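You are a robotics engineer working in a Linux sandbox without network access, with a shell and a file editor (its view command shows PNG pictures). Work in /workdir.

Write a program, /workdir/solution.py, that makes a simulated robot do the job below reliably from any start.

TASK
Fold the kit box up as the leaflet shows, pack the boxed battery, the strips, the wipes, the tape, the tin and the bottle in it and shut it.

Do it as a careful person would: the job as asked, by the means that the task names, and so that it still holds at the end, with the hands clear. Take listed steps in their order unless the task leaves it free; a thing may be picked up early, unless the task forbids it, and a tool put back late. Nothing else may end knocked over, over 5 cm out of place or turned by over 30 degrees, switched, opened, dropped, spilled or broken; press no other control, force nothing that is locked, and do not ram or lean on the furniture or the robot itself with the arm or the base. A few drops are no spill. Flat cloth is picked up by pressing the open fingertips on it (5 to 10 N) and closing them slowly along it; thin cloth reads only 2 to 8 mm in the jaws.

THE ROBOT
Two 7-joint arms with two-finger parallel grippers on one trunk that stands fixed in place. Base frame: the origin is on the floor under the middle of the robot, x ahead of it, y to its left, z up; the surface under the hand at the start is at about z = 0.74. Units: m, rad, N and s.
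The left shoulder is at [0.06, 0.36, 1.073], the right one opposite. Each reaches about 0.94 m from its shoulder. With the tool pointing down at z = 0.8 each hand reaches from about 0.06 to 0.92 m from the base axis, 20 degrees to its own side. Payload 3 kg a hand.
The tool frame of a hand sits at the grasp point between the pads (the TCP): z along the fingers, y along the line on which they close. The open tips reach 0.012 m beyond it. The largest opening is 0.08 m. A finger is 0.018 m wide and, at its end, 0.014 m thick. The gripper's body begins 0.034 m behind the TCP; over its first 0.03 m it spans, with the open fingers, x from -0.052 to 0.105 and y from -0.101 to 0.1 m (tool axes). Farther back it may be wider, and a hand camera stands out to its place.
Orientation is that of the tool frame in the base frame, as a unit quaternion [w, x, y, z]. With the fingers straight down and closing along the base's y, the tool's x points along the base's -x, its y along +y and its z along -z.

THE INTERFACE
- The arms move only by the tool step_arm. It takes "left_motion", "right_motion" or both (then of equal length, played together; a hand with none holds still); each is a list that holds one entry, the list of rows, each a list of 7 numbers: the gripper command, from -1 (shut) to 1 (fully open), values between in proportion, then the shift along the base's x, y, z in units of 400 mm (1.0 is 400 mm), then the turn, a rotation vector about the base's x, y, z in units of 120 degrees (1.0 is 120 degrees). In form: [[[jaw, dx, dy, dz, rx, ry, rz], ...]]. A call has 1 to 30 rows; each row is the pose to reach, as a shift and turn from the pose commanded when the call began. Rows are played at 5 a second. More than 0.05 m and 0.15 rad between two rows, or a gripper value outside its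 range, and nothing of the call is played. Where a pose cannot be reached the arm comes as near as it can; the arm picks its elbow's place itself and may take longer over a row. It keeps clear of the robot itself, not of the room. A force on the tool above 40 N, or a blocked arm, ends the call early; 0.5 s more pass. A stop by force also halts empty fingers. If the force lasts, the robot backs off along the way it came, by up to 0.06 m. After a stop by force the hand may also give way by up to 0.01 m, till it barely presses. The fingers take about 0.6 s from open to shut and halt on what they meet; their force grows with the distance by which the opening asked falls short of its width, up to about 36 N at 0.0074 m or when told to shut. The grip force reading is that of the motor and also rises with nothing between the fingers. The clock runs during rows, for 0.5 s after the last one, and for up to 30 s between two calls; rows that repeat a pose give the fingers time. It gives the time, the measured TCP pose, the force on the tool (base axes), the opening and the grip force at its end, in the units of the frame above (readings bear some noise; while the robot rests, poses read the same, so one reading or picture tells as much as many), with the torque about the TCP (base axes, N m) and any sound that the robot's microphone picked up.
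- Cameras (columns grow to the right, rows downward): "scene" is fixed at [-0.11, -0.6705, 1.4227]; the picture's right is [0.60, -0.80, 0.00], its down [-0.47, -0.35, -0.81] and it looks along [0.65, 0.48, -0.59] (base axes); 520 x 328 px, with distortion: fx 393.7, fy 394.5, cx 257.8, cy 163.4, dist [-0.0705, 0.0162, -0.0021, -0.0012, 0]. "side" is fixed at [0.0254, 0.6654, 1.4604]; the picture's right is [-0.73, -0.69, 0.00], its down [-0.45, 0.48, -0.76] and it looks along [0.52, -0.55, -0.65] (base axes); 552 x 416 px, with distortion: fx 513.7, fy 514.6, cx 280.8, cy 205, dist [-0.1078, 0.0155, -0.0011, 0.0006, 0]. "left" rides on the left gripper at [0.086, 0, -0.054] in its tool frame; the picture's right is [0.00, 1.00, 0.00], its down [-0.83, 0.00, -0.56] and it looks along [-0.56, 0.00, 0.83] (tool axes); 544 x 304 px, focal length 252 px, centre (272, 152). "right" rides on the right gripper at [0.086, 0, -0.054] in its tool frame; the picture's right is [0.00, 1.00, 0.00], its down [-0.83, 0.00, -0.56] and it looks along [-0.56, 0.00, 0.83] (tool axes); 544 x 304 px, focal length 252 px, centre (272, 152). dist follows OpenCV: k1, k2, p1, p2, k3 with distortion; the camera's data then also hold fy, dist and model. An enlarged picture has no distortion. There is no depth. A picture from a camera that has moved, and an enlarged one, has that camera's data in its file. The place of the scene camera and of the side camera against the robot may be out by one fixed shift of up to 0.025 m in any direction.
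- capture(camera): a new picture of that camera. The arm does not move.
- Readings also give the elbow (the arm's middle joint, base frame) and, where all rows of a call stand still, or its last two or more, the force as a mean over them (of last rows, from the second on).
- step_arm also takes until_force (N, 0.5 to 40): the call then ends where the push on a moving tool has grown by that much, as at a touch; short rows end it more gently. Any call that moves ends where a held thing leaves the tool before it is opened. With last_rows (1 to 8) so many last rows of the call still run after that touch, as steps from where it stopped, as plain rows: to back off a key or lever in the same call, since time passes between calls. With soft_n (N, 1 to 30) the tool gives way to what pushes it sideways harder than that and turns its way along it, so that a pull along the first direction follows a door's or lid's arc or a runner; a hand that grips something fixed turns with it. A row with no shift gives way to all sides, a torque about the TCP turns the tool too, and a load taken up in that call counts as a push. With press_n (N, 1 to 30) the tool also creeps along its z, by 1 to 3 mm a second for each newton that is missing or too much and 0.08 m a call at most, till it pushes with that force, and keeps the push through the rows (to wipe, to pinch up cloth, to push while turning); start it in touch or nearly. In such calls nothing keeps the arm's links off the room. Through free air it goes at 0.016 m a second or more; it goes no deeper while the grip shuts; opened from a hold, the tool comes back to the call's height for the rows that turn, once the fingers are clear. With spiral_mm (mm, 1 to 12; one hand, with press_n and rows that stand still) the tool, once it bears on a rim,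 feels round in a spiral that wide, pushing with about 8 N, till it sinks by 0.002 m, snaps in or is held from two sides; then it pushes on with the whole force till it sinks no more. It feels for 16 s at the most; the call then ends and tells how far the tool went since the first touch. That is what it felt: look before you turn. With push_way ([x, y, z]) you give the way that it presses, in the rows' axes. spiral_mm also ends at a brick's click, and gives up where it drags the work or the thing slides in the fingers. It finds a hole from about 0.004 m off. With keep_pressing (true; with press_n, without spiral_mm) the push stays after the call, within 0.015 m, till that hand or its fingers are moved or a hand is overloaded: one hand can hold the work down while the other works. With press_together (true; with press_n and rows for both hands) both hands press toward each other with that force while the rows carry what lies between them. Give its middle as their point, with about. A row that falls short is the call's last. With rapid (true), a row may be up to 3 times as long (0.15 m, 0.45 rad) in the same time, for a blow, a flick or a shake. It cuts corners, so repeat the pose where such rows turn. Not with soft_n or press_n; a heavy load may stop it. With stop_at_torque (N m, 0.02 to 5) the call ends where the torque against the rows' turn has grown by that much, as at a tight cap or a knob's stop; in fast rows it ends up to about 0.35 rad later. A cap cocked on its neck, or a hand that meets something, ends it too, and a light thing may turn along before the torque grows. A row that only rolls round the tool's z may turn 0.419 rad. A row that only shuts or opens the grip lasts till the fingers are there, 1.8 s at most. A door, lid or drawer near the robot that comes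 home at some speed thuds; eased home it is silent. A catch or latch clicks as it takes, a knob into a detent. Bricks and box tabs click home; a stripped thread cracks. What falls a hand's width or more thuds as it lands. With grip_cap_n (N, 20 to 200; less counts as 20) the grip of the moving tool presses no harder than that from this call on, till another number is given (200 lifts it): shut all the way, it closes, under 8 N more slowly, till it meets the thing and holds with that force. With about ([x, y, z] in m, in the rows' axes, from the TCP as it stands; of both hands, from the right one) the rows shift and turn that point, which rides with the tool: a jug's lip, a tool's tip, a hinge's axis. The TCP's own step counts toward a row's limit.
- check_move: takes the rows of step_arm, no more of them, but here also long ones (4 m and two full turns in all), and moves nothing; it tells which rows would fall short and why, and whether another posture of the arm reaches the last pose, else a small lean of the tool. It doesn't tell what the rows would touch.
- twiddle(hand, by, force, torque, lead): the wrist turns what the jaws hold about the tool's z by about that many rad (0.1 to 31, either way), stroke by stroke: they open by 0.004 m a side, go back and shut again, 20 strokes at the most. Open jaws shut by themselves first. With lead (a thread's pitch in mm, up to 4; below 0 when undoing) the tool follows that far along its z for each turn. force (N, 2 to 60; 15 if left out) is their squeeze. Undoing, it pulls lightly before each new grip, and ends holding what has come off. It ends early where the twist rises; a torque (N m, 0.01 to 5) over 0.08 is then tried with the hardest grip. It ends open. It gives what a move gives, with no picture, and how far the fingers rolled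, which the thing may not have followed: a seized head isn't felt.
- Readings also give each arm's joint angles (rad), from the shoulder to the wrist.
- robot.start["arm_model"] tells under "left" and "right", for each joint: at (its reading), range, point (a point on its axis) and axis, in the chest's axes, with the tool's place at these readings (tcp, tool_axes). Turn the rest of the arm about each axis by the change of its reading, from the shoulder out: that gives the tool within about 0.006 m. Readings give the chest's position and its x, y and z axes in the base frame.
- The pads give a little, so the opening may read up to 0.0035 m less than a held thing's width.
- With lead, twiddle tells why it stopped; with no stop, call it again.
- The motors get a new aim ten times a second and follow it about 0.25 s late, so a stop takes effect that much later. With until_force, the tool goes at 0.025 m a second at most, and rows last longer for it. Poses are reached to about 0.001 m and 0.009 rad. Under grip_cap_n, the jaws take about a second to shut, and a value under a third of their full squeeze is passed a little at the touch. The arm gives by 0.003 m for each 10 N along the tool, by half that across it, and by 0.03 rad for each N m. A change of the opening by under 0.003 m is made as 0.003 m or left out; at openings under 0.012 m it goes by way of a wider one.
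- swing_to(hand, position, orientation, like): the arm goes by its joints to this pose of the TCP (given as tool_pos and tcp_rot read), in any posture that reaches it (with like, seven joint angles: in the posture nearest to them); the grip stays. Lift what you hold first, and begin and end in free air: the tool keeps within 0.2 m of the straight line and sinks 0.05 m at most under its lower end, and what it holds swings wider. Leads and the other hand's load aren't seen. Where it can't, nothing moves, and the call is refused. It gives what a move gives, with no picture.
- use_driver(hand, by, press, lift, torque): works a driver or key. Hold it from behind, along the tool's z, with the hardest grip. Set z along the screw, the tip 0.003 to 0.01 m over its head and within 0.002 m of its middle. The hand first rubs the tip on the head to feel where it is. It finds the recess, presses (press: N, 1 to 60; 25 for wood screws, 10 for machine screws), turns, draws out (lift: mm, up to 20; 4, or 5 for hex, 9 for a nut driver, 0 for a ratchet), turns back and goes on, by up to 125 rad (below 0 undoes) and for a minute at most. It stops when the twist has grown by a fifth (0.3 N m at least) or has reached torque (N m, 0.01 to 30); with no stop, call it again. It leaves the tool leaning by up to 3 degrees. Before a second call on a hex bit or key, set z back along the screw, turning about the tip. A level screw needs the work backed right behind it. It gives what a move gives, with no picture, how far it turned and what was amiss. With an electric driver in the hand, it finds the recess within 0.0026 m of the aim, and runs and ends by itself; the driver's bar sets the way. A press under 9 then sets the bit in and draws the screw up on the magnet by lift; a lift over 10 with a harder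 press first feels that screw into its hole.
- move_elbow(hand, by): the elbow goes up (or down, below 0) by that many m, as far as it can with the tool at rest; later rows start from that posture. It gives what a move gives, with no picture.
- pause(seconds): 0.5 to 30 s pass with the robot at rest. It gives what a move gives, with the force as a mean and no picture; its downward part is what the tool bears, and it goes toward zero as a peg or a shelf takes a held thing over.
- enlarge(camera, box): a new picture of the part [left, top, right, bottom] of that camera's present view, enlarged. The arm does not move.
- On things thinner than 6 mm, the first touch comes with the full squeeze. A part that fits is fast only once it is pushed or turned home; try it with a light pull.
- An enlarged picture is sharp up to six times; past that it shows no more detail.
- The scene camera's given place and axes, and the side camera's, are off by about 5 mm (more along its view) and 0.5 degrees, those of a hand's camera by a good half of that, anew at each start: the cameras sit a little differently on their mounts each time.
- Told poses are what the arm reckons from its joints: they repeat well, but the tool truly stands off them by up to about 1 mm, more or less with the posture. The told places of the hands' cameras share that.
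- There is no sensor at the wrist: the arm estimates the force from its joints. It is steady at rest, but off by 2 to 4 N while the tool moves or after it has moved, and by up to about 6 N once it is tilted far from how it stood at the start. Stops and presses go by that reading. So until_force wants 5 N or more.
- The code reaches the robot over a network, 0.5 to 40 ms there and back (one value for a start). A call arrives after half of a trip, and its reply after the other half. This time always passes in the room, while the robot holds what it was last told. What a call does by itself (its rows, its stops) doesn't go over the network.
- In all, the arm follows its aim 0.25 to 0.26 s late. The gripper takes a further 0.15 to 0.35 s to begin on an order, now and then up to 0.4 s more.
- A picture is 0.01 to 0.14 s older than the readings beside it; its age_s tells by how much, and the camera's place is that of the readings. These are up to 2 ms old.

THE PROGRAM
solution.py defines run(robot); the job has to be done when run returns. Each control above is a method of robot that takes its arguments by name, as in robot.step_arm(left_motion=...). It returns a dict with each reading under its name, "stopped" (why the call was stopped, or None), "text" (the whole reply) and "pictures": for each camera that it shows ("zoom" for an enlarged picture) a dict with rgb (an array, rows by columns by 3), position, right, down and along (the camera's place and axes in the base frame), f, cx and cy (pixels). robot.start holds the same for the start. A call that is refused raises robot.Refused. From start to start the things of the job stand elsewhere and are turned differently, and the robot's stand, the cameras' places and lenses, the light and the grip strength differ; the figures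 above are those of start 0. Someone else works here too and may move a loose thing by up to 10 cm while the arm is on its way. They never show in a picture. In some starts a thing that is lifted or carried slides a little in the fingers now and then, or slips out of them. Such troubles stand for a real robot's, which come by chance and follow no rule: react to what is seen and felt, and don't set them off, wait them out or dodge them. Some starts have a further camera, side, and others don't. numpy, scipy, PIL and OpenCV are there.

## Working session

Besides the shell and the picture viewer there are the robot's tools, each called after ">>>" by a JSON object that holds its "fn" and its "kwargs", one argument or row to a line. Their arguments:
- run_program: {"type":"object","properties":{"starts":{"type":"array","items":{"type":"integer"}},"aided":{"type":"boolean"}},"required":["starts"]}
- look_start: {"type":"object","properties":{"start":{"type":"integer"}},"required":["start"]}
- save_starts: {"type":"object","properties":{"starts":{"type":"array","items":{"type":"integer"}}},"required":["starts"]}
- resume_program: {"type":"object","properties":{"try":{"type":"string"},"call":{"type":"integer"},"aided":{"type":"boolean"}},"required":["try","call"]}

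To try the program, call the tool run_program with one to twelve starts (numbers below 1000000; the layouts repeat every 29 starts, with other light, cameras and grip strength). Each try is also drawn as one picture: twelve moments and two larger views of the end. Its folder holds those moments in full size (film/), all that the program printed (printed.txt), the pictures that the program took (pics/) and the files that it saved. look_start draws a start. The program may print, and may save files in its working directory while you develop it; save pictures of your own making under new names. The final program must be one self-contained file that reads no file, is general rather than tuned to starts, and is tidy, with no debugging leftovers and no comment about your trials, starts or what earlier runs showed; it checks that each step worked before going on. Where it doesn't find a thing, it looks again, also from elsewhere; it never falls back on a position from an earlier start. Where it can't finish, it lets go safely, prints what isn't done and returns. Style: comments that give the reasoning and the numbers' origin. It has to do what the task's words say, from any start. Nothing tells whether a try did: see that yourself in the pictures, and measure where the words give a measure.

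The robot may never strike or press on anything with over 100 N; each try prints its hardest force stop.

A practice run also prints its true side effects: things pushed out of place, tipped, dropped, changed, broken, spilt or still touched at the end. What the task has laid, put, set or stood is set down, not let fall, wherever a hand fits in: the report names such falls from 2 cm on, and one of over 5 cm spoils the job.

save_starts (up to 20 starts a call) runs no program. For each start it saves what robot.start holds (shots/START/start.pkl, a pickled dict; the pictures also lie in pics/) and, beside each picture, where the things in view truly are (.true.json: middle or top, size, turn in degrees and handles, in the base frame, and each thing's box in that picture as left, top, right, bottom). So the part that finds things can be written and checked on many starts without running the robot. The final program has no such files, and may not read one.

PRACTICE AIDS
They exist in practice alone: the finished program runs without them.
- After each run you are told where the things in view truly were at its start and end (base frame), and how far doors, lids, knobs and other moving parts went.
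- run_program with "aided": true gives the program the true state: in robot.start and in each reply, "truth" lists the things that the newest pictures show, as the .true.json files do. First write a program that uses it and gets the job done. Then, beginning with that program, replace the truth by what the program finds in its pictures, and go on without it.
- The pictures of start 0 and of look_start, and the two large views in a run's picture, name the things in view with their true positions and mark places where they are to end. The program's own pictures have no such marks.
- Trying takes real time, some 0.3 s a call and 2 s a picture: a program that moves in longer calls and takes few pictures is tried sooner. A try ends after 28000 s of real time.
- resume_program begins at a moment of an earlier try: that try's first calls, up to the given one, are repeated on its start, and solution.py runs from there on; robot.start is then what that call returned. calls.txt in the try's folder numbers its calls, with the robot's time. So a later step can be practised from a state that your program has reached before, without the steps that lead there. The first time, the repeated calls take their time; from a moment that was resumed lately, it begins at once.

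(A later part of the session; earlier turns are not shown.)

```bash
cd /workdir; sed -n 660,975p dev/job.py
```

```text
                if gap_to(points, (tip - T @ TIP, T), blocks) > 8 and self.leaflet.gap(hand_corners(tip, T)).min() > 8:
                    break
        # Each row also clears what its neighbours have to, and the way rises and falls by 30 mm a row at most.
        tips[[0, -1], 2] = np.maximum(tips[[0, -1], 2], (q[2] - 30, p[2]))
        apart = abs(np.subtract.outer(*[np.arange(len(tips))] * 2))
        tips[:, 2] = (tips[:, 2] - 30 * np.maximum(apart - 1, 0)).max(1)
        arms.go({hand: [(tip - T @ TIP, T, opening) for tip, T in zip([*tips, p], [*turns, R])]}, carrying=bool(name))

    def park(self, hand):
        """Out of the other hand's way, with the tray in view."""
        p, R = self.tip(hand)
        goal = np.array([max(380, self.box.origin[0] - 100), SHOULDERS[hand][1] + 40 * np.sign(SHOULDERS[hand][1]), TABLE + 290])
        if np.linalg.norm(self.arms.aim[hand][0] - goal) > 30:
            self.arms.go({hand: [self.box.pose([p[0], p[1], max(p[2], self.top() + 40)], R), (goal, attitude(180, 12, 0))]})

    def seek(self, name):
        """Looks for an item that isn't where it was: from above the box, then all over the table."""
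        for stations in (None, SURVEY[:2], SURVEY[2:] + SURVEY[:1], SECOND_LOOK + SURVEY[:1]):
            if stations is None:
                self.stand_back()
            views = self.look_round(stations) if stations else [self.view(hand) for hand in HANDS]
            if not self.find_items(views, [name], np.inf if stations else 200):
                return
        raise Upset(f'the {name} is not seen')

    def pick(self, name):
        """Looks at the item from just above it, takes it and answers with the grasp."""
        arms, height = self.arms, ITEMS[name][2]
        if name not in self.items:
            self.seek(name)
        for _ in range(5):
            spot = self.items[name]
            grasp = self.choose_grasp(name, spot)
            log('grasp', name, spot.middle.round(), round(spot.yaw), f'cost {grasp.cost:.1f}', grasp.hand, round(bearing(grasp.R[:, 0])), grasp.opening, grasp.plain)  # DEV
            if grasp.cost > 55:
                raise Upset(f'there is no room to take the {name}')
            hand, R = grasp.hand, grasp.R
            self.park(HANDS[hand == 'left'])
            self.travel(hand, np.r_[spot.middle[:2], TABLE + 70], R, grasp.opening)
            view = self.view(hand)
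            spots = find_item(view, name, spot.middle[2] - height / 2, spot.middle, 130)
            spots = [s for s in spots if s.score > (0.5 if name in self.dropped else 0.62)]
            item_seen(self, name, spots, view)  # DEV
            if not spots:
                self.seek(name)
                continue
            self.items[name] = seen_at = min(spots, key=lambda s: np.linalg.norm(s.middle - spot.middle))
            spin = wrap(seen_at.yaw - spot.yaw, 180)
            if np.linalg.norm(seen_at.middle - spot.middle) > 10 or abs(spin) > 10:
                continue
            R = turn(UP, spin) @ R
            tcp = seen_at.middle + UP * (GRIP_HEIGHT - height / 2 + 9 * abs(R[2, 0])) - R @ TIP
            arms.move(hand, (tcp + UP * 45, R), (tcp + UP * 22, R), step=15)
            if not self.lower(hand, tcp, R):
                raise Upset(f'a finger met something beside the {name}')
            arms.move(hand, opening=0, grip_cap_n=20)
            show(self, 'gripped', hand)  # DEV
            if not -6 < arms.opening(hand) - grasp.width < 3:
                raise Upset(f'the {name} is not between the fingers')
            self.held[hand] = name
            arms.move(hand, (tcp + UP * 20, R), step=10, carrying=True)
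            return grasp._replace(R=R)
        raise Upset(f'the {name} is not seen from close by')

    def lower(self, hand, tcp, R, slack=2.0):
        """Feels down to this pose; answers whether it came within `slack` of it before it met something."""
        for _ in range(3):
            before = self.arms.pose(hand)[0][2]
            if self.arms.move(hand, (tcp, R), step=5, until_force=8, may_stop=True, carrying=hand in self.held):
                return True
            if 'left the tool' in self.arms.last['stopped']:
                raise Upset('it slipped from the fingers')
            if before - self.arms.pose(hand)[0][2] < 1 and self.arms.force(hand)[2] > 8:
                break
        return self.arms.pose(hand)[0][2] - tcp[2] < slack

    def set_down(self, name, grasp, middle, R, spare):
        """Sets the held item down with its middle at this place, which its place in the fingers is allowed for."""
        arms, hand, height = self.arms, grasp.hand, ITEMS[name][2]
        below = UP * (height / 2 - GRIP_HEIGHT - 9 * abs(R[2, 0]))
        local = self.box.local(middle)
        self.travel(hand, np.r_[middle[:2], TABLE + 72], R)
        if not arms.holds(hand):
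            raise Upset(f'the {name} slipped from the fingers')
        views = self.check() if middle[2] - height / 2 > TABLE + 1 else [self.view(h) for h in HANDS]
        middle = self.box.point(local) if middle[2] - height / 2 > TABLE + 1 else middle
        held = arms.pose(hand)[0] + R @ TIP + below
        spots = [s for s in find_item(views[HANDS.index(hand)], name, held[2] - height / 2, held, 25) if s.score > 0.5]
        along = heading(bearing(R[:, 0]))
        off = along * np.clip((spots[0].middle - held) @ along, -20, 20) if spots else 0
        log('in hand', name, [(round(s.score, 2), ((s.middle - held) @ turn(UP, bearing(along))).round(1).tolist(), round(wrap(s.yaw - bearing(along), 180))) for s in spots])  # DEV
        tcp = middle - off - below - R @ TIP
        arms.move(hand, (np.r_[tcp[:2], arms.aim[hand][0][2]], R), carrying=True)
        # If its place is taken again and again, the item goes on top of what lies there: the box has room for two layers.
        if not self.lower(hand, tcp, R, 24 if self.attempt > 2 else 10):
            raise Upset(f'the {name} met something on its way down')
        show(self, 'set', hand)  # DEV
        short = UP * max(arms.pose(hand)[0][2] - tcp[2], 0)
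        middle, tcp = middle + short * (short[2] > 10), tcp + short
        arms.move(hand, opening=min(grasp.width + spare, 80))
        del self.held[hand]
        self.dropped.discard(name)
        self.items[name] = Spot(middle, bearing(along) + 90 * (grasp.width != ITEMS[name][1]), 1)
        arms.move(hand, (tcp + UP * 25, R), step=8)
        arms.go({hand: [(tcp + UP * 75, R)]})

    def put_aside(self, name, goal):
        """To the nearest free place where it is out of the box's way and easy to take again."""
        spot, (length, _, height, _) = self.items[name], ITEMS[name]
        hand = self.choose_grasp(name, spot).hand
        places = block(np.arange(self.edge[0] + 60, 820, 15), np.arange(self.span[1] + 15, self.span[0] - 15, -15), (TABLE + height / 2,))
        places = places[(np.linalg.norm(places[:, :2] - SHOULDERS[hand], axis=1) < REACH) & (self.leaflet.gap(places) > 40)]
        floor = Floor({**self.folds, 'back': 0, 'lid': 0}, [n for n in STEPS if n not in self.done])
        others = np.vstack([self.clutter, *[item_points(n, s) for n, s in self.items.items() if n != name]])
        now, then = np.r_[self.box.origin[:2], goal.yaw + wrap(self.box.yaw - goal.yaw)], np.r_[goal.origin[:2], goal.yaw]
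        room = [floor.gap(Frame(*slide_way(now, then, k), goal.mirror).local(places)) - 15 for k in np.linspace(0, 1, 5)]
        room.append(np.linalg.norm(places[:, None, :2] - others[None, :, :2], axis=2).min(1) - 25)
        costs = np.linalg.norm(places - spot.middle, axis=1) / 100 + 2 * np.maximum(length / 2 - np.min(room, 0), 0)
        best, raised = (55, None, None), {**self.folds, 'back': max(33, self.folds.get('back', 0))}
        for k in np.argsort(costs)[:250]:
            for yaw in ((0,) if name in ROUND else (0, 90)) * bool(costs[k] < best[0] - 0.5):
                cost = costs[k] + self.choose_grasp(name, Spot(places[k], yaw, 1), raised).cost
                best = (cost, k, yaw) if cost < best[0] else best
        _, k, yaw = best
        if k is None:
            self.misses.append(goal.origin)
            raise Upset(f'there is no room to put the {name} aside')
        log('aside', name, places[k], yaw, best[0])  # DEV
        grasp = self.pick(name)
        camera = bearing(self.choose_grasp(name, Spot(places[k], yaw, 1)).R[:, 0])
        camera += (90 if camera % 360 < 180 else -90) * (grasp.width != ITEMS[name][1])
        self.set_down(name, grasp, places[k], turn(UP, camera - bearing(grasp.R[:, 0])) @ grasp.R, 14)

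    def in_place(self, name):
        """Within the room that the other items leave it; after three tries, anywhere clear of the wings and the flap will do."""
        spot, (u, v, along) = self.items[name], SLOTS[name]
        if self.attempt > 2:
            return (abs(self.box.local(item_points(name, spot)) - (0, 4, 0)) < (99, 82, 48)).all()
        askew = abs(wrap(spot.yaw - self.box.yaw - along, 180)) * (name not in ROUND)
        return np.linalg.norm(self.box.local(spot.middle)[:2] - (u, v)) < 8 and askew < 8

    def pack(self, name):
        if name not in self.items:
            self.seek(name)
        # What has fallen into the box is taken up again and set down.
        if self.in_place(name) and (name not in self.dropped or self.attempt > 3):
            return
        if not self.choose_grasp(name, self.items[name]).plain:
            self.put_aside(name, self.box)
        grasp = self.pick(name)
        if not grasp.plain:
            raise Upset(f'the {name} has moved to an awkward place')
        u, v, along = SLOTS[name]
        middle = self.box.point([u, v, CARD + ITEMS[name][2] / 2])
        poses = [self.box.pose([u, v, CARD + GRIP_HEIGHT], attitude(camera)) for camera in {along, -along}]
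        # Of the two ways round, the hand takes the one that its wrist has room for and that keeps its camera off the lid.
        lid = box_points(self.box, self.folds)
        self.set_down(name, grasp, middle, min(poses, key=lambda pose: abs(wrist_roll(grasp.hand, pose))
                                               + 140 * (gap_to(lid, pose, hand_blocks(0)[4:]) < 3))[1], 5)
        view = self.view(grasp.hand)
        spots = [s for s in find_item(view, name, self.items[name].middle[2] - ITEMS[name][2] / 2, middle, 20) if s.score > 0.55]
        item_seen(self, name, spots, view)  # DEV
        self.items[name] = spots[0] if spots else self.items[name]
        if not self.in_place(name):
            raise Upset(f'the {name} is not in its place')

    def count_items(self):
        """A last look into the tray. What isn't seen there is sought on the table, and has to be packed again."""
        views = self.inspect()
        for name in ITEMS:
            spots = [s for view in views for s in find_item(view, name, TABLE + CARD, self.items[name].middle, 20) if s.score > 0.4]
            log('count', name, [round(s.score, 2) for s in spots])  # DEV
            if not spots:
                with contextlib.suppress(Upset):
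                    self.seek(name)
            if not (abs(self.box.local(self.items[name].middle)[:2]) < (106, 89)).all():
                self.done.remove(name)

    # ------------------------------------------------------------ shutting

    def shut(self):
        """B brings the lid over and holds it; F tucks the flap in behind the inner wall and presses the lid home."""
        arms, F, B = self.arms, self.F, self.B
        R, toe, heel, flap = attitude(-90, 45, -90), TIP - [9, 0, 0], TIP + [9, 0, 0], self.folds['flap']

        def pushing(back, lid, r, lean, opening):
            outer = back + lid < 90 or lean < 180 - back - lid
            return self.on_lid(back, lid, r, attitude(0, lean, 90), [0, opening / 2 + 13 * outer, 0]) + (opening,)

        def tucking(lid, flap, off=0):
            def along(a):
                return np.array([0, cos(a), sin(a)])
            p = [0, 89, 51.5] + 168 * along(90 + lid) + 26 * along(90 + lid + flap) + (1.5 + off) * along(lid + flap)
            return self.box.pose(p, attitude(-90, 25, -90), toe)

        way = [(slope - 6, 6, 0, min(35, 60 - slope * 0.6), 0) for slope in (17, 25, 35, 45, 60, 75, 88)]
        way += [(89, lid, 152, 8, 0) for lid in (12, 25, 38, 50)]
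        now = self.folds['back'] + self.folds['lid']
        way = [state for state in way if state[0] + state[1] > min(now - 18, 138)]
        p, Q = self.box.unpose(pushing(*way[0]))
        self.hover({F: ((0, -110), R, 0), B: (p + [0, 30, 0], Q, 0)}, max(220, self.top() + 30))
        self.check()
        at = self.box.pose
        # F is a stop before the front wall, or B's push would slide the box.
        self.descend(F, [0, -100, 45], R, toe)
        arms.move(F, at([0, -91, 45], R, toe), step=3)
        self.descend(B, p + [0, 30, 0], Q)
        arms.move(B, *[pushing(*state) for state in way], step=11)
        show(self, 'over', B, F)  # DEV
        # B opens as it goes down the lid, till its rear finger stands behind the back wall as the stop for F's push.
        arms.move(B, *[pushing(90, *state) for state in ((52, 148, 10, 20), (54, 140, 12, 40), (56, 130, 14, 60), (60, 112, 17, 80),
                                                        (66, 88, 21, 80), (72, 62, 24, 80), (72, 74.5, 23.5, 80))], step=6, twist=3)
        show(self, 'straddle', B, F)  # DEV
        arms.move(F, at([0, -115, 48], R, toe), tucking(72, flap, 30), step=15)
        arms.move(F, tucking(72, flap, 5), step=8)
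        arms.move(F, *[tucking(*state) for state in ((72, flap), (72, max(flap, 85)), (72, 95), (73, 106), (75, 106), (77.5, 104))], step=2)
        show(self, 'tucked', F, B)  # DEV
        arms.move(B, pushing(90, 78, 75, 18, 80), step=3)
        show(self, 'follow', B, F)  # DEV
        p, Q = self.tip(F)
        arms.move(F, at(p + [0, -20, 4], Q), step=5)
        arms.move(F, at(p + [0, -20, 45], Q), at([0, -62, 98], Q, heel), step=15)
        show(self, 'off flap', F, B)  # DEV
        arms.move(F, *[at([0, -66, h], Q, heel) for h in (80, 53)], step=2.5)
        show(self, 'pressed', F, B)  # DEV
        arms.pause(5)
        p, R = self.tip(B)
        arms.move(B, at(p + [0, 0, 25], R), at(p + [0, 110, 70], R), step=20)
        arms.move(F, at([0, -66, 62], Q, heel), step=3)
        self.folds.update(GUESSES['lid'][0])
        self.stand_back()
        arms.pause(5)
        if not self.is_shut():
            raise Upset('the lid has not stayed shut')

    def is_shut(self):
        slope, likeness = lid_slope(self.inspect(*GUESSES['lid']), self.box)
        log('lid slope', slope, round(likeness, 2))  # DEV
        return likeness > 0.8 and slope > 178

    # ------------------------------------------------------------ the whole

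    def let_go(self):
        """Sets down what a hand still holds and takes both hands clear."""
        arms = self.arms
        for hand in HANDS:
            arms.aim[hand] = arms.pose(hand)
            name = self.held.get(hand)
            if name and arms.holds(hand):
                p, R = self.items[name].middle + UP * (GRIP_HEIGHT - ITEMS[name][2] / 2), arms.pose(hand)[1]
                self.travel(hand, np.r_[p[:2], TABLE + 72], R)
                self.lower(hand, p + UP * 9 * abs(R[2, 0]) - R @ TIP, R)
            elif name:
                del self.items[name]
                self.dropped.add(name)
            if arms.jaw[hand] < arms.opening(hand) - 0.7:
                arms.move(hand, opening=min(arms.opening(hand) + (10 if name else 30), 80), may_stop=True)
            self.held.pop(hand, None)
        # The arm that reaches farther lies over the other one, so it rises first.
        for hand in sorted(HANDS, key=lambda h: -arms.pose(h)[0][0]):
            p, R = arms.pose(hand)
            with contextlib.suppress(Upset):
                arms.move(hand, (p + UP * 10, R), (p + UP * 30, R), step=8, free=True, may_stop=True)

    def step(self, name):
        """Does one step. After an upset, it first looks at what has come of the last attempt."""
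        if name == 'survey':
            return self.survey()
        if self.attempt and name == 'lid' and self.is_shut():
            return
        if self.attempt and name in PANELS and name not in GUESSES:
            self.measure(name)
        elif self.attempt and name != 'lid':
            self.inspect(*GUESSES.get(name, ()))
        if name not in ITEMS or name == 'battery' or self.attempt:
            self.make_room()
        if name in ITEMS:
            self.pack(name)
        elif name.endswith(('side', 'ear', 'wing')):
            {'side': self.fold_side, 'ear': self.fold_ear, 'wing': self.fold_wing}[name.split()[-1]](name)
        else:
            {'front': self.fold_front, 'flap': self.fold_flap, 'back': self.fold_back, 'count': self.count_items, 'lid': self.shut}[name]()

    def work(self):
        """Goes through the steps in their order, with six attempts at each."""
        attempts = collections.Counter()
        while len(self.done) < len(STEPS):
            name = next(name for name in STEPS if name not in self.done)
            self.attempt = attempts[name]
            attempts[name] += 1
            try:
                log(f'==== {name} #{self.robot.n} t={self.arms.last["clock"]:.0f}')  # DEV
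                if self.attempt:
                    self.let_go()
                self.step(name)
                self.done.append(name)
                self.misses, self.arms.cramped = [], 0
            except (Upset, self.robot.Refused, ValueError) as why:
                log('!!!! UPSET', repr(why)[:110], [f.name for f in traceback.extract_tb(why.__traceback__)[2:]])  # DEV
                self.misses += [self.box.origin] if 'out of reach' in str(why) and name != 'survey' else []
                if self.attempt >= 5:
                    return self.give_up(why)

    def give_up(self, why):
        with contextlib.suppress(Upset, self.robot.Refused):
            self.let_go()
        with contextlib.suppress(Upset, self.robot.Refused):
            self.arms.go({hand: [(np.r_[p[:2], max(p[2], TABLE + 260)], R)] for hand, (p, R) in self.arms.aim.items()})
        print(f'Stopped because {why}. Not done:', ', '.join(name for name in STEPS if name not in self.done))


STEPS = ('survey', 'near side', 'far side', 'near front ear', 'far front ear', 'near back ear', 'far back ear', 'front', 'flap',
         'near wing', 'far wing', 'back', *ITEMS, 'count', 'lid')
GUESSES = {'front': [dict(front=a, top=b, inner=c) for a, b, c in ((89.5, 88, 92), (78, 35, 60), (52, 52, 45), (50, 25, 5), (22, 22, 18), (20, 5, 0), (6, 4, 0))],
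           'back': [dict(back=a, lid=b) for a, b in ((30, 3), (45, 3), (14, 22), (15, 0), (0, 0))],
           'lid': (dict(back=88, lid=92, flap=88), dict(back=75, lid=57, flap=70), dict(back=60, lid=30), dict(back=30, lid=3))}
```

```bash
cd /workdir; cat dev/vision.py
```

```text
# ---------------------------------------------------------------- the blank

def both_ways(half):
    """A panel that is symmetric about the v axis, from the corners on its +u side."""
    return half + [(-u, v) for u, v in half[::-1]]


def make_panels():
    """name: (parent, point on the crease, heading from the crease to the free edge, flat outline)."""
    panels = {
        'floor': (None, None, None, both_ways([(106.5, -89), (106.5, 89)])),
        'front': ('floor', (0, -89), -90, both_ways([(107, -139), (107, -89)])),
        'top': ('front', (0, -139), -90, both_ways([(103.3, -146), (103.3, -139)])),
        'inner': ('top', (0, -146), -90, both_ways([(41, -194.3), (43, -197.3), (73, -197.3), (75, -194.3), (101.3, -194.3), (103.3, -146)])),
        'back': ('floor', (0, 89), 90, both_ways([(106, 89), (106, 139)])),
        'lid': ('back', (0, 139), 90, both_ways([(102.7, 139), (102.7, 307)])),
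        'flap': ('lid', (0, 307), 90, both_ways([(97.5, 307), (85.5, 348.2)]))}
    for s, end in ((1, 'near'), (-1, 'far')):
        def side(*corners):
            return [(s * u, v) for u, v in corners[::s]]
        panels[end + ' side'] = ('floor', (s * 106.5, 0), 90 - s * 90,
                                 side((106.5, -85.7), (156.5, -85.7), (156.5, 85.7), (106.5, 85.7)))
        panels[end + ' front ear'] = (end + ' side', (0, -85.7), -90,
                                      side((109.5, -145.7), (144.5, -145.7), (154.5, -125.5), (154.5, -85.7), (109.5, -85.7)))
        panels[end + ' back ear'] = (end + ' side', (0, 85.7), 90,
                                     side((109.5, 85.7), (154.5, 85.7), (154.5, 123), (144.5, 143), (109.5, 143)))
        panels[end + ' wing'] = ('lid', (s * 102, 0), 90 - s * 90,
                                 side((102, 146), (111, 147), (121, 154), (136, 175.5), (143.8, 191.5), (143.8, 284.5), (102, 300)))
    return panels


PANELS = make_panels()


def rim_samples(outline, spacing=7.0):
    """Points along an anticlockwise outline (corners left out) and the outline's direction there."""
    points, ways = [], []
    for a, b in zip(np.array(outline, float), np.roll(outline, -1, 0)):
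        length = np.linalg.norm(b - a)
        n = max(1, int(length / spacing))
        points += [np.r_[a + (b - a) * (k + 0.5) / n, 0] for k in range(n)]
        ways += [np.r_[(b - a) / length, 0]] * n
    return np.array(points), np.array(ways)


RIMS = {name: rim_samples(panel[3]) for name, panel in PANELS.items()}
CORNERS = {name: np.array([(u, v, 0.0) for u, v in panel[3]]) for name, panel in PANELS.items()}


def unfold(place, folds):
    """Rotation and offset that take each flat panel's middle plane to the base frame."""
    frames = {}
    for name, (parent, crease, out, _) in PANELS.items():
        if parent is None:
            frames[name] = place.axes, place.point([0, 0, CARD / 2])
            continue
        R, t = frames[parent]
        fold, crease = turn(heading(out - 90), folds.get(name, 0)), np.r_[crease, 0.0]
        frames[name] = R @ fold, t + R @ (crease - fold @ crease)
    return frames


def solids(place, folds):
    """The corners of each panel's two faces, in the base frame."""
    return [np.vstack([CORNERS[name] + [0, 0, w] for w in (-CARD / 2, CARD / 2)]) @ R.T + t
            for name, (R, t) in unfold(place, folds).items()]


# ---------------------------------------------------------------- pictures

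class View:
    """One picture of a hand's camera, balanced so that the grey table reads 1 in each colour."""

    def __init__(self, picture, hand, mount, robot_parts):
        self.hand, self.f = hand, picture['f']
        self.middle = np.array([picture['cx'], picture['cy']]) - 0.5
        self.told = np.array(picture['position']) * 1000, np.column_stack([picture[k] for k in ('right', 'down', 'along')])
        self.mount(mount)
        self.colours = None
        rgb = cv2.GaussianBlur(np.array(picture['rgb'], np.float32), (0, 0), 0.7)
        self.free = self.cover(robot_parts, grow=4) == 0
        # The grey fingers give the light's cast roughly: their cooler half, as card close by tints them.
        own, pixels = rgb[::2, ::2][~self.free[::2, ::2]], rgb[::3, ::3][self.free[::3, ::3]]
        own, pixels = own[own.mean(1) >= np.median(own.mean(1))], pixels[(pixels.mean(1) > 45) & (pixels.mean(1) < 190)]
        own = own / own.mean(1, keepdims=True)
        grey = 110 * np.median(own[own[:, 0] - own[:, 2] <= np.median(own[:, 0] - own[:, 2])], 0)
        for spread in (0.2, 0.15):
            plain = pixels[np.ptp(pixels / grey, axis=1) < spread * (pixels / grey).mean(1)]
            grey = np.median(plain, 0) if len(plain) > 50 else grey
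        self.rgb = rgb / grey
        r, g, b = cv2.split(self.rgb)
        self.light = (r + g + b) / 3
        self.warmth = r - b
        self.green = (g - (r + b) / 2) / (self.light + 0.1)
        self.card = (self.warmth > 0.2 * (self.light + 0.1)) & (self.warmth < 0.8 * self.light) & (abs(self.green) < 0.12)

    def mount(self, error):
        """Takes out the camera's error on its mount: a shift (mm) and a turn (degrees) in its own axes."""
        place, axes = self.told
        self.place, self.axes = place + axes @ error[:3], axes @ turn(error[3:], 1)

    def depth(self, points):
        return (points - self.place) @ self.axes[:, 2]

    def pixel(self, points):
        q = (points - self.place) @ self.axes
        return self.middle + self.f * q[..., :2] / np.maximum(q[..., 2:], 5)

    def ground(self, pixels, z):
        ray = np.concatenate([(pixels - self.middle) / self.f, np.ones(np.shape(pixels)[:-1] + (1,))], -1) @ self.axes.T
        return self.place + ray * (z - self.place[2]) / np.minimum(ray[..., 2:], -0.05)

    def cover(self, bodies, grow=0):
        """Where convex bodies (each given by its corners) lie in the picture."""
        mask = np.zeros((int(self.middle[1] * 2 + 1), int(self.middle[0] * 2 + 1)), np.uint8)
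        for corners in bodies:
            d = self.depth(corners) - 15
            ahead, behind = corners[d > 0], corners[d <= 0]
            if len(ahead) and len(behind):
                share = (d[d > 0, None] / (d[d > 0, None] - d[None, d <= 0]))[..., None]
                ahead = np.vstack([ahead, (ahead[:, None] * (1 - share) + behind[None] * share).reshape(-1, 3)])
            if len(ahead):
                cv2.fillConvexPoly(mask, cv2.convexHull(np.int32(self.pixel(ahead) * 8)), 1, shift=3)
        return cv2.dilate(mask, np.ones((2 * grow + 1,) * 2, np.uint8))

    @staticmethod
    def read(image, pixels):
        """The image's values at these pixels (rows by columns by 2), 0 outside it."""
        return cv2.remap(np.float32(image), np.float32(pixels), None, cv2.INTER_LINEAR)

    def plan(self, image, xs, ys, z):
        """The image as seen from above on the level z: rows along x, columns along y."""
        return self.read(image, self.pixel(np.stack([*np.meshgrid(xs, ys, indexing='ij'), np.full((len(xs), len(ys)), z)], -1)))


def outline_matches(view, place, folds, reach):
    """Pairs points of the box's outline with the card's edge in the picture, up to `reach` pixels off."""
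    frames, names, local, points, ways, outward = unfold(place, folds), [], [], [], [], []
    for name, (R, t) in frames.items():
        rim, way = RIMS[name]
        out = np.cross(way, [0, 0, 1]) @ R.T
        sight = view.place - (rim @ R.T + t)
        # The outline is that of the face turned to the camera. Cut edges are dark, unless they face up into the light.
        face = np.sign(sight @ R[:, 2]) * np.where((out[:, 2] > 0.5) & ((sight * out).sum(1) > 0), -1, 1)
        rim = rim + np.outer(face, [0, 0, CARD / 2])
        names += [name] * len(rim)
        local.append(rim), points.append(rim @ R.T + t), ways.append(way @ R.T), outward.append(out)
    names, local, points, ways, outward = np.array(names), *map(np.vstack, (local, points, ways, outward))
    at = view.pixel(points)
    normal = (view.pixel(points + ways) - at) @ [[0, -1], [1, 0]]
    normal *= np.sign(((view.pixel(points + outward) - at) * normal).sum(1, keepdims=True))
    normal /= np.linalg.norm(normal, axis=1, keepdims=True) + 1e-9
    steps = np.arange(-reach - 3, reach + 3.1, 0.5)
    lines = at[:, None] + steps[:, None] * normal[:, None]
    # Only edges against the table count: 4 to 9 mm farther out, the box must have ended.
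    beyond = at[:, None] + (np.array([4.0, 6.5, 9])[:, None] * view.f / np.maximum(view.depth(points), 40)[:, None, None] + 1) * normal[:, None]
    free = view.read(view.free, lines) > 0.99
    seen = (view.read(view.cover(solids(place, folds)), beyond).max(1) == 0) & (view.depth(points) > 40)
    seen &= free[:, abs(steps) <= 3].all(1)
    warmth, card = view.read(view.warmth, lines), view.read(view.card, lines) > 0.5
    drop = (warmth[:, :-4] - warmth[:, 4:])[:, 4:-4]
    valid = card[:, :-12] & ~card[:, 12:] & free[:, :-12] & free[:, 12:]
    steps = steps[6:-6]
    k = np.argmax(drop * valid * (1 - 0.5 * abs(steps) / reach), 1)
    rows = np.arange(len(k))
    found = seen & valid[rows, k] & (drop[rows, k] > 0.06)
    share = np.maximum(drop - 0.5 * drop[rows, k, None], 0) * (abs(steps - steps[k, None]) <= 2) + 1e-9
    edge = at + normal * ((share * steps).sum(1) / share.sum(1))[:, None]
    # The card is known to about 0.6 mm, which close by counts for more than the picture's one pixel.
    normal /= np.hypot(1, 0.6 * view.f / np.maximum(view.depth(points), 40))[:, None]
    return dict(names=names[found], local=local[found], edge=edge[found], normal=normal[found], seen=names[seen])


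def misses(view, match, frames):
    """How far, in pixels, each matched point of the outline lies from its edge."""
    points = np.empty_like(match['local'])
    for name, (R, t) in frames.items():
        mine = match['names'] == name
        points[mine] = match['local'][mine] @ R.T + t
    return ((view.pixel(points) - match['edge']) * match['normal']).sum(1)


def fit_box(views, place, folds, slack, mounts=None, reaches=(14, 8, 4, 3), off=40):
    """Fits the box's place, the folds named in `slack` (each with its spread in degrees) and, if given, the mounts."""
    loose, hands = list(slack), list(mounts or ())
    start = np.r_[place.origin[:2], place.yaw, [folds.get(name, 0) for name in loose], np.zeros(6 * len(hands))]
    spread = np.r_[off, off, off / 3, [slack[name] for name in loose], [2, 2, 3, 0.3, 0.3, 0.3] * len(hands)]

    def model(x):
        for k, hand in enumerate(hands):
            mounts[hand] = x[3 + len(loose) + 6 * k:][:6]
        for view in views if hands else ():
            view.mount(mounts[view.hand])
        return Frame(*x[:3], place.mirror), {**folds, **dict(zip(loose, x[3:]))}

    def residuals(x):
        frames = unfold(*model(x))
        return np.concatenate([misses(view, match, frames) for view, match in zip(views, matches)])

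    x = start.copy()
    for reach in reaches:
        matches = [outline_matches(view, *model(x), reach) for view in views]
        r = residuals(x)
        J = np.column_stack([(residuals(x + 0.1 * e) - r) / 0.1 for e in np.eye(len(x))])
        step = np.zeros(len(x))
        for scale in (reach, reach / 2, reach / 4, reach / 4):
            # Neighbouring points share their errors, so each counts as if it were 2 pixels unsure.
            weight = 0.25 / (1 + ((r + J @ step) / scale) ** 2) ** 2
            H = J.T * weight @ J + np.diag(spread ** -2)
            step = np.linalg.solve(H, (start - x) / spread ** 2 - J.T * weight @ r)
        x += step
    matches, unsure = [outline_matches(view, *model(x), reaches[-1]) for view in views], np.sqrt(np.diag(np.linalg.inv(H)))
    share = (abs(residuals(x)) < 1.5).sum() / max(sum(len(match['seen']) for match in matches), 30)
    misfit = sum(((view.cover(solids(*model(x))) > 0) != view.card)[view.free].sum() for view in views)
    return Fit(*model(x), share, max(*unsure[:2], 2 * unsure[2]), misfit)


# The share of the outline that is found, the place's uncertainty in mm, and the pixels that box and card don't have in common.
Fit = collections.namedtuple('Fit', 'place folds share unsure misfit')


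def search_box(views, place, folds, yaws):
    """The place, anywhere on the table, where the box's shape covers the most card and the least else."""
    cell, z = 8.0, place.origin[2]
    xs, ys, n = np.arange(-300, 1500, cell), np.arange(-1000, 1000, cell), 60
    plans = [view.plan(np.where(view.card, 1, -1) * view.free, xs, ys, z) for view in views]
    best = (-np.inf, place)
    for yaw in yaws:
        bodies, score = solids(Frame(*place.origin[:2], yaw, place.mirror), folds), 0
        for view, plan in zip(views, plans):
            shape = np.zeros((2 * n + 1,) * 2, np.float32)
            for corners in bodies:
                shadow = view.place + (corners - view.place) * (view.place[2] - z) / np.maximum(view.place[2] - corners[:, 2:], 20)
                cv2.fillConvexPoly(shape, cv2.convexHull(np.int32(((shadow - place.origin)[:, 1::-1] / cell + n) * 8)), 1, shift=3)
            score = score + cv2.matchTemplate(plan, shape, cv2.TM_CCORR)
        i, j = np.unravel_index(score.argmax(), score.shape)
        best = max(best, (score[i, j], Frame(xs[i + n], ys[j + n], yaw, place.mirror)), key=lambda b: b[0])
    return best[1]


def lid_slope(views, place):
    """A lid that is nearly shut lies within the box's outline, but its print shows its height to two cameras.

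    Answers with the slope (180 is level) at which the print lies alike in both pictures, and how alike that is.
    """
    print_on_lid, best = block(np.arange(-90, 91, 1.5), np.arange(200, 300, 1.5), (-CARD / 2,)), (-1, 0)
    for slope in np.arange(160, 186, 0.5):
        R, t = unfold(place, dict(back=88, lid=slope - 88))['lid']
        pixels = [view.pixel(print_on_lid @ R.T + t)[None] for view in views]
        free = np.all([view.read(view.free, at) > 0.99 for view, at in zip(views, pixels)], 0)
        if free.mean() > 0.3:
            best = max(best, (np.corrcoef([view.read(view.light, at)[free] for view, at in zip(views, pixels)])[0, 1], slope))
    return best[::-1]
```

```bash
cd /workdir; cat dev/things.py dev/plan.py
```

```text
# ---------------------------------------------------------------- the things to pack

# Length, width and height, and the colour that gives each away.
ITEMS = {'battery': (102, 48, 17, 'black'), 'strips': (70, 40, 16, 'purple'), 'wipes': (58, 46, 18, 'green'),
         'tape': (44, 44, 20, 'orange'), 'tin': (40, 40, 18, 'white'), 'bottle': (70, 30, 18, 'blue')}
ROUND = ('tape', 'tin')
Spot = collections.namedtuple('Spot', 'middle yaw score')


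def footprints(name, yaw):
    """The item's convex parts seen from above, about its middle; the bottle is a body and a cap."""
    length, width = ITEMS[name][:2]
    if name in ROUND:
        return [np.array([heading(a) * width / 2 for a in range(0, 360, 15)])]
    parts = ((-35, 15, 15), (15, 35, 7)) if name == 'bottle' else ((-length / 2, length / 2, width / 2),)
    return [block((a, b), (-half, half), (0,)) @ turn(UP, yaw).T for a, b, half in parts]


def colours(view):
    r, g, b = cv2.split(view.rgb)
    light = view.light + 0.1
    plain = np.ptp(view.rgb, axis=2) < 0.13
    return dict(black=plain & (view.light < 0.53), dark=plain & (view.light < 0.68),
                purple=np.minimum(r, b) - g > 0.1 * light, green=g - np.maximum(r, b) > 0.14 * light,
                orange=(view.warmth > 0.66 * light) & (r - g > 0.33 * light), blue=(b - g > 0.22 * light) & (g > r),
                white=(view.light > 1.33) & (abs(view.warmth) < 0.2 * light), glare=view.light > 1.55)


def filled(mask, convex=False):
    """The mask with its cracks closed and its holes filled."""
    mask = cv2.morphologyEx(np.uint8(mask), cv2.MORPH_CLOSE, np.ones((3 + 2 * convex,) * 2, np.uint8))
    for outline in cv2.findContours(mask, cv2.RETR_EXTERNAL, cv2.CHAIN_APPROX_SIMPLE)[0]:
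        cv2.fillPoly(mask, [cv2.convexHull(outline) if convex else outline], 1)
    return mask


def fit_item(view, name, evidence, middle, yaws, cell, reach):
    """Slides the item's outline over the picture as seen from above on the level of the item's top."""
    length, _, height, _ = ITEMS[name]
    top = middle + UP * height / 2
    shrink = 1 - height / (view.place[2] - top[2] + height)
    slant = (view.place - top)[:2] * (1 - shrink)
    n, m = int((length * 0.56 + min(np.linalg.norm(slant), 45) + 6) / cell), int(reach / cell)
    steps = np.arange(-n - m, n + m + 1) * cell
    plan = view.plan(evidence, top[0] + steps, top[1] + steps, top[2])
    best, rim = Spot(middle, 0, -1), np.ones((2 * round(4.4 / cell) + 1,) * 2, np.uint8)
    for yaw in yaws:
        face, body = np.zeros((2, 2 * n + 1, 2 * n + 1), np.uint8)
        for part in footprints(name, yaw):
            for image, corners in ((face, part[:, :2]), (body, np.vstack([part[:, :2], part[:, :2] * shrink + slant]))):
                cv2.fillConvexPoly(image, cv2.convexHull(np.int32((corners[:, ::-1] / cell + n) * 16)), 1, shift=4)
        # The sides of the tin and the bottle are about as grey as the table, so they tell nothing.
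        inside, around = face if name in ('tin', 'bottle') else body, cv2.dilate(body, rim) - body
        score = cv2.matchTemplate(plan, np.float32(inside / inside.sum() - around / max(around.sum(), 1)), cv2.TM_CCORR) / 2
        i, j = np.unravel_index(score.argmax(), score.shape)
        if score[i, j] > best.score:
            best = Spot(middle + np.array([i - m, j - m, 0]) * cell, yaw, float(score[i, j]))
    return best


def find_item(view, name, level, near=None, radius=np.inf, key=None):
    """Every place where the picture shows the item lying on the given level, with a score of up to 1."""
    length, width, height = ITEMS[name][:3]
    key = key or ITEMS[name][3]
    if view.colours is None:
        view.colours = colours(view)
    has = view.colours
    # The cartons bear white print and an orange stripe; the tape's top may be lost in glare.
    main = (has[key] | has['glare'] & ~has['white'] if name == 'tape' else has[key]) & view.free
    more = False if name in ROUND else has['white'] if name == 'bottle' else has['orange'] | has['white']
    seeds = filled(main, convex=key in ('orange', 'purple', 'green', 'dark'))
    evidence = np.where(filled(seeds | more & view.free), 1, -1) * view.free
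    _, _, stats, centres = cv2.connectedComponentsWithStats(seeds)
    spots = []
    for area, centre in zip(stats[1:, 4], centres[1:]):
        middle = view.ground(centre, level + height / 2)
        size = area * (view.depth(middle) / view.f) ** 3 * view.f / (view.place[2] - middle[2]) / (300 if key == 'blue' else length * width)
        if area < 12 or not 0.3 < size < 4 or near is not None and np.linalg.norm((middle - near)[:2]) > radius + length / 2:
            continue
        turns = [0] if name in ROUND else np.arange(0, 360 if name == 'bottle' else 180, 10)
        spot = fit_item(view, name, evidence, middle, turns, 2.5, 35)
        for span in (6, 2) if spot.score > 0.35 else ():
            turns = [0] if name in ROUND else spot.yaw + np.linspace(-span, span, 5)
            spot = fit_item(view, name, evidence, spot.middle, turns, 0.8, 5)
        steps, top = np.arange(-38, 39, 2.0), spot.middle + UP * height / 2
        if name != 'tin' or view.plan(has['blue'], top[0] + steps, top[1] + steps, top[2]).mean() < 0.005:
            spots.append(spot)
    # Black turns to dark grey in a reflection, but shadows are dark grey too: the better of both readings counts.
    spots = sorted(spots + (find_item(view, name, level, near, radius, 'dark') if key == 'black' else []), key=lambda s: -s.score)
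    return [spot for k, spot in enumerate(spots) if all(np.linalg.norm(spot.middle - s.middle) > 25 for s in spots[:k])]


def agree(views, name, levels, possible):
    """Where the pictures agree that the item lies: on a wrong level it shifts from view to view, as look-alikes do."""
    best = (-1, None)
    for level in levels:
        spots = [(spot, view) for view in views for spot in find_item(view, name, level) if spot.score > 0.45 and possible(spot.middle)]
        for spot, _ in spots:
            group = [(other, view) for other, view in spots if np.linalg.norm(other.middle - spot.middle) < 14]
            weight = sum(other.score - 0.55 - np.linalg.norm(other.middle - spot.middle) / 150 for other, _ in group) - 0.05 * (level > TABLE)
            if weight > best[0] and any(other.score > 0.7 for other, _ in group):
                best = weight, max(group, key=lambda g: g[0].score - np.linalg.norm(g[0].middle - g[1].place) / 2000)[0]
    return best[1]


# ---------------------------------------------------------------- the room

class Leaflet:
    """The leaflet's stand: a wedge, 193 mm deep and 265 mm high, behind the foot of its printed face."""

    def __init__(self, a, b, level):
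        self.half, self.middle = np.linalg.norm(b - a) / 2, np.r_[(a + b) / 2, level]
        self.axes = turn(UP, np.degrees(np.arctan2(*(b - a)[::-1])) - 90)

    def gap(self, points):
        """How far each point is from it, at least."""
        deep, aside, high = np.moveaxis((points - self.middle) @ self.axes, -1, 0)
        slope = (abs(deep - 96.5) - 96.5 * (1 - high / 265)) * cos(20)
        return np.where((slope > 0) & (abs(aside) > self.half), np.hypot(slope, abs(aside) - self.half),
                        np.maximum(slope, abs(aside) - self.half))


def find_leaflet(views, box):
    """Seen from above, only the foot of the big white sheet lies at the same place in all the pictures."""
    level, cell = box.origin[2], 3.0
    xs, ys, points, votes = np.arange(box.origin[0], 1250, cell), np.arange(-650, 650, cell), [], 0
    for view in views:
        white = view.plan(filled((view.light > 1.33) & (abs(view.warmth) < 0.2 * view.light) & view.free), xs, ys, level) > 0.5
        white = cv2.morphologyEx(np.uint8(white), cv2.MORPH_OPEN, np.ones((3, 3), np.uint8))
        _, labels, stats, _ = cv2.connectedComponentsWithStats(white)
        sheet = (labels > 0) & (stats[labels, 4] * cell ** 2 > 8000)
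        first, free = sheet.argmax(0), view.plan(view.free, xs, ys, level) > 0.99
        points += [(xs[i] - cell / 2, ys[j]) for j, i in enumerate(first) if i > 3 and free[i - 3, j]]
        votes = votes + np.where(sheet, 1, -1) * free
    points, best = np.array(points).reshape(-1, 2), []
    for angle in np.arange(-35, 35, 1.0) if len(points) else ():
        across = points @ heading(angle)[:2]
        counts, bins = np.histogram(across, np.arange(0, 1500, 3))
        peak = bins[np.convolve(counts, [1, 1, 1], 'same').argmax()] + 1.5
        best = max(best, points[abs(across - peak) < 5], key=len)
    if len(best) < 60:
        return None
    # Seen edge-on, the sheet seems to go on beyond its foot. The foot is the 420 mm with the most votes just behind that line.
    line = np.polyfit(best[:, 1], best[:, 0], 1)
    votes = votes[np.clip(np.int32((np.polyval(line, ys) - xs[0]) / cell) + 3, 0, len(xs) - 1), np.arange(len(ys))]
    votes = np.convolve(votes, np.ones(round(420 / cell)), 'valid')
    likely = ys[np.flatnonzero(votes > 0.98 * votes.max())]
    return Leaflet(*[np.array([np.polyval(line, y), y]) for y in (likely[0], likely[-1] + 420)], level)


def find_table_edge(views, box):
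    """The table's near edge, as (x at y = 0, slope): a long step in brightness, at the same place in all the pictures."""
    xs, ys = np.arange(190, box.origin[0] - 40, 2.0), np.arange(-560, 440, 5.0)
    steps, best = [], (0, None)
    for view in views:
        plain = cv2.erode(np.uint8(view.free & ~view.card), np.ones((5, 5), np.uint8))
        light = np.where(view.plan(plain, xs, ys, box.origin[2]) > 0.99, view.plan(view.light, xs, ys, box.origin[2]), np.nan)
        steps.append(np.nan_to_num(np.clip(abs(light[4:] - light[:-4]) - 0.02, 0, 0.08)))
    for slope in np.arange(-0.1, 0.101, 0.01):
        shear = np.float32([[1, 0, 0], [-slope * 2.5, 1, -slope * ys[0] / 2]])
        score = sum(np.sqrt(cv2.warpAffine(step, shear, step.shape[::-1]).sum(1)) for step in steps)
        best = max(best, (score.max(), (xs[2 + score.argmax()], slope)), key=lambda b: b[0])
    return best[1]


def find_clutter(views, box, leaflet, edge, items):
    """Whatever else stands on the table, as columns of points: places where no picture shows the plain top."""
    xs, ys = np.arange(edge[0] + 30, 1000, 12.0), np.arange(-850, 750, 12.0)
    odd = seen = 0
    for view in views:
        free = view.plan(view.free, xs, ys, TABLE) > 0.99
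        other = (np.ptp(view.rgb, axis=2) > 0.25 * view.light) | (abs(view.light - 1) > 0.35)
        odd, seen = odd + free * (view.plan(filled(other), xs, ys, TABLE) > 0.5), seen + free
    cells = block(xs, ys, (TABLE,))[((odd == seen) & (seen > 1)).ravel()]
    cells = cells[(leaflet.gap(cells) > 40) & (Floor({}).gap(box.local(cells)) > 25)]
    for name, spot in items.items():
        cells = cells[np.linalg.norm(cells - spot.middle, axis=1) > ITEMS[name][0] * 0.6 + 25]
    return np.vstack([cells + UP * w for w in (20, 70, 130)])


# ---------------------------------------------------------------- making room

# Where the finger comes down beside each panel's free edge (u range, v range).
FINGER_ROOM = {'near side': ((156, 182), (-85, 85)), 'far side': ((-182, -156), (-85, 50)),
               'near wing': ((143, 176), (238, 286)), 'far wing': ((-169, -143), (192, 292)),
               'front': ((-16, 16), (-240, -194)), 'flap': ((-20, 20), (348, 378))}
# Where each step takes a hand (0: F, 1: B) farthest out and nearest to the leaflet: fingertips and camera's heading.
FAR_WORK = (('far side', 0, (-173, 35, 0), 0), ('far front ear', 0, (-108, -124, 20), -90), ('far back ear', 1, (-108, 124, 20), 90),
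            ('near wing', 0, (-82, 140, 0), -90), ('far wing', 1, (-160, 276, 0), 0),
            ('lid', 0, (-60, 40, 10), -90), ('lid', 1, (-60, 40, 10), -90), ('lid', 1, (-40, -26, 10), 0))
# Where they come nearest to the shoulders.
NEAR_WORK = (('near front ear', 0, (108, -124, 0)), ('near wing', 1, (166, 274, 0)), ('lid', 1, (0, 300, 0)))
# With the fingers straight down at the table, the wrist gets about 805 mm from the shoulder's axis.
REACH = 785


class Floor:
    """The part of the table that the box covers with these folds, and that the fingers need at the panels to be folded."""

    def __init__(self, folds=None, to_fold=()):
        free, origin = np.ones((400, 500), np.uint8), Frame(0, 0, 0)
        card = [] if folds is None else [origin.local(s) for s in solids(origin, folds)]
        for corners in card + [block(*FINGER_ROOM[n], (0,)) for n in to_fold if n in FINGER_ROOM]:
            cv2.fillConvexPoly(free, cv2.convexHull(np.int32(np.round(corners[:, 1::-1] / 2 + 200))), 0)
        self.map = np.minimum(cv2.distanceTransform(free, cv2.DIST_L2, 5), 500) * 2

    def gap(self, local):
        cell = np.clip(np.int32(np.round(local[..., :2] / 2 + 200)), 0, (399, 499))
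        return self.map[cell[..., 0], cell[..., 1]]


def item_points(name, spot):
    """Points round the item's top."""
    points = np.vstack(footprints(name, spot.yaw))
    if name not in ROUND:
        points = np.vstack([points * (1 - k) + np.roll(points, shift, 0) * k for k in (0, 0.25, 0.5, 0.75) for shift in (1, 2)])
    return points + spot.middle + UP * ITEMS[name][2] / 2


def box_points(place, folds):
    frames = unfold(place, folds)
    points = [RIMS[name][0] @ R.T + t for name, (R, t) in frames.items()]
    return np.vstack(points + [block(range(-90, 91, 20), range(150, 300, 20), (0,)) @ frames['lid'][0].T + frames['lid'][1]])


def slide_way(start, goal, share):
    """Places (x, y, yaw) on the way from one to the other."""
    return start + (goal - start) * share


def plan_place(box, folds, to_fold, leaflet, edge, span, items, misses):
    """The best place to work on the box, away from those where the arms fell short, and the items that lie in the way."""
    square, may_move = 0 if box.mirror else 180, 'near side' not in to_fold
    now = np.r_[box.origin[:2], square + wrap(box.yaw - square)]
    places = np.vstack([now, block(np.arange(380, 650, 8), np.arange(-168, 170, 12), square + np.arange(-12, 13, 3)) if may_move else now])
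    side = np.array([-1.0 if box.mirror else 1.0, 1])

    def spin(points, yaws):
        c, s = cos(yaws)[:, None], sin(yaws)[:, None]
        return np.stack([c * points[..., 0] - s * points[..., 1], s * points[..., 0] + c * points[..., 1]], -1)

    def placed(local, where=places):
        local = np.array(local, float)
        flat = spin(local[:, :2] * side, where[:, 2]) + where[:, None, :2]
        return np.concatenate([flat, np.broadcast_to(TABLE + local[:, 2:], flat.shape[:2] + (1,))], -1)

    def on_table(local):
        points = placed(local)
        return (points[..., 0] - edge[0] - edge[1] * points[..., 1]).min(1)

    def short(value, needed, wanted):
        # The place that the box has is judged 6 mm more leniently, or it would be moved again and again.
        return 100 * (value + 6 * (np.arange(len(value)) == 0) < needed) + np.maximum(wanted - value, 0) / 12

    work = [(HANDS[int(k != box.mirror)], p, camera) for name, k, p, camera in FAR_WORK if name in to_fold]
    cost = short(leaflet.gap(placed(np.vstack([hand_corners(p, attitude(camera)) for _, p, camera in work]))).min(1), 10, 25)
    cost += short(on_table([(106, -89, 0), (106, 89, 0), (70, 300, 0)]), 10, 30)
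    ends = placed([(0, -195, 0), (0, 340, 0)])[..., 1]
    cost += short(np.minimum(ends - span[0], span[1] - ends).min(1), -60, -20)
    for hand in HANDS:
        wrists = placed([p for mine, p, _ in work if mine == hand])[..., :2]
        cost += 1.5 * short(REACH - np.linalg.norm(wrists - SHOULDERS[hand], axis=2).max(1), 0, 60)
    for name, k, p in NEAR_WORK:
        reach = np.linalg.norm(placed([p])[:, 0, :2] - SHOULDERS[HANDS[int(k != box.mirror)]], axis=1)
        cost += 1.5 * short(reach, 266, 310) * (name in to_fold)
    # Turned too far one way, the arms would meet at the far side; the other way and close to the trunk, at the near wing.
    askew = (places[:, 2] - square) * side[0]
    cost += 100 * (abs(askew - 5) > 11.5) + 30 * (askew > (places[:, 0] - 395) / 8) * ('near wing' in to_fold)
    cost += (askew / 8) ** 2 + ((places[:, 1] * side[0] - 50) / 80) ** 2
    # Close to its shoulder, B's wrist swings out into F's way to the far side.
    cost += 30 * (np.linalg.norm(places[:, :2] - SHOULDERS[HANDS[not box.mirror]], axis=1) < 510) * ('far side' in to_fold)
    cost += sum(60 * np.exp(-((places[:, :2] - miss[:2]) ** 2).sum(1) / 40 ** 2) for miss in misses)
    cost[0] -= 4 if 'far side' in to_fold else 10
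    best = np.argsort(cost)[:1500]
    places, cost = places[best], cost[best]

    # Card that starts nearer than 8 mm to something must only not come any nearer.
    body, room, shares = Floor(folds), Floor(None, to_fold if may_move else to_fold[:1]), np.linspace(0, 1, 9)
    outline = box.local(box_points(box, folds))[::6]
    gaps = np.array([leaflet.gap(placed(outline, slide_way(now, places, k))).min(1) for k in shares])
    cost += 20 * np.maximum(np.minimum(gaps[0] - 1, 8) - gaps, 0).max(0)
    blocked = {}
    for name, spot in items.items():
        def gap(floor, where):
            return floor.gap(spin(item_points(name, spot)[:, :2] - where[:, None, :2], -where[:, 2]) * side).min(1)
        gaps = np.array([gap(body, slide_way(now, places, k)) for k in shares])
        blocked[name] = (gaps.min(0) < np.clip(gaps[0] - 1, 1, 8)) & (best != 0) | (gap(room, places) < 4)
        cost += 5 * blocked[name]
    k = cost.argmin()
    return Frame(*places[k], box.mirror) if best[k] else box, [name for name in items if blocked[name][k]], cost[k]
```

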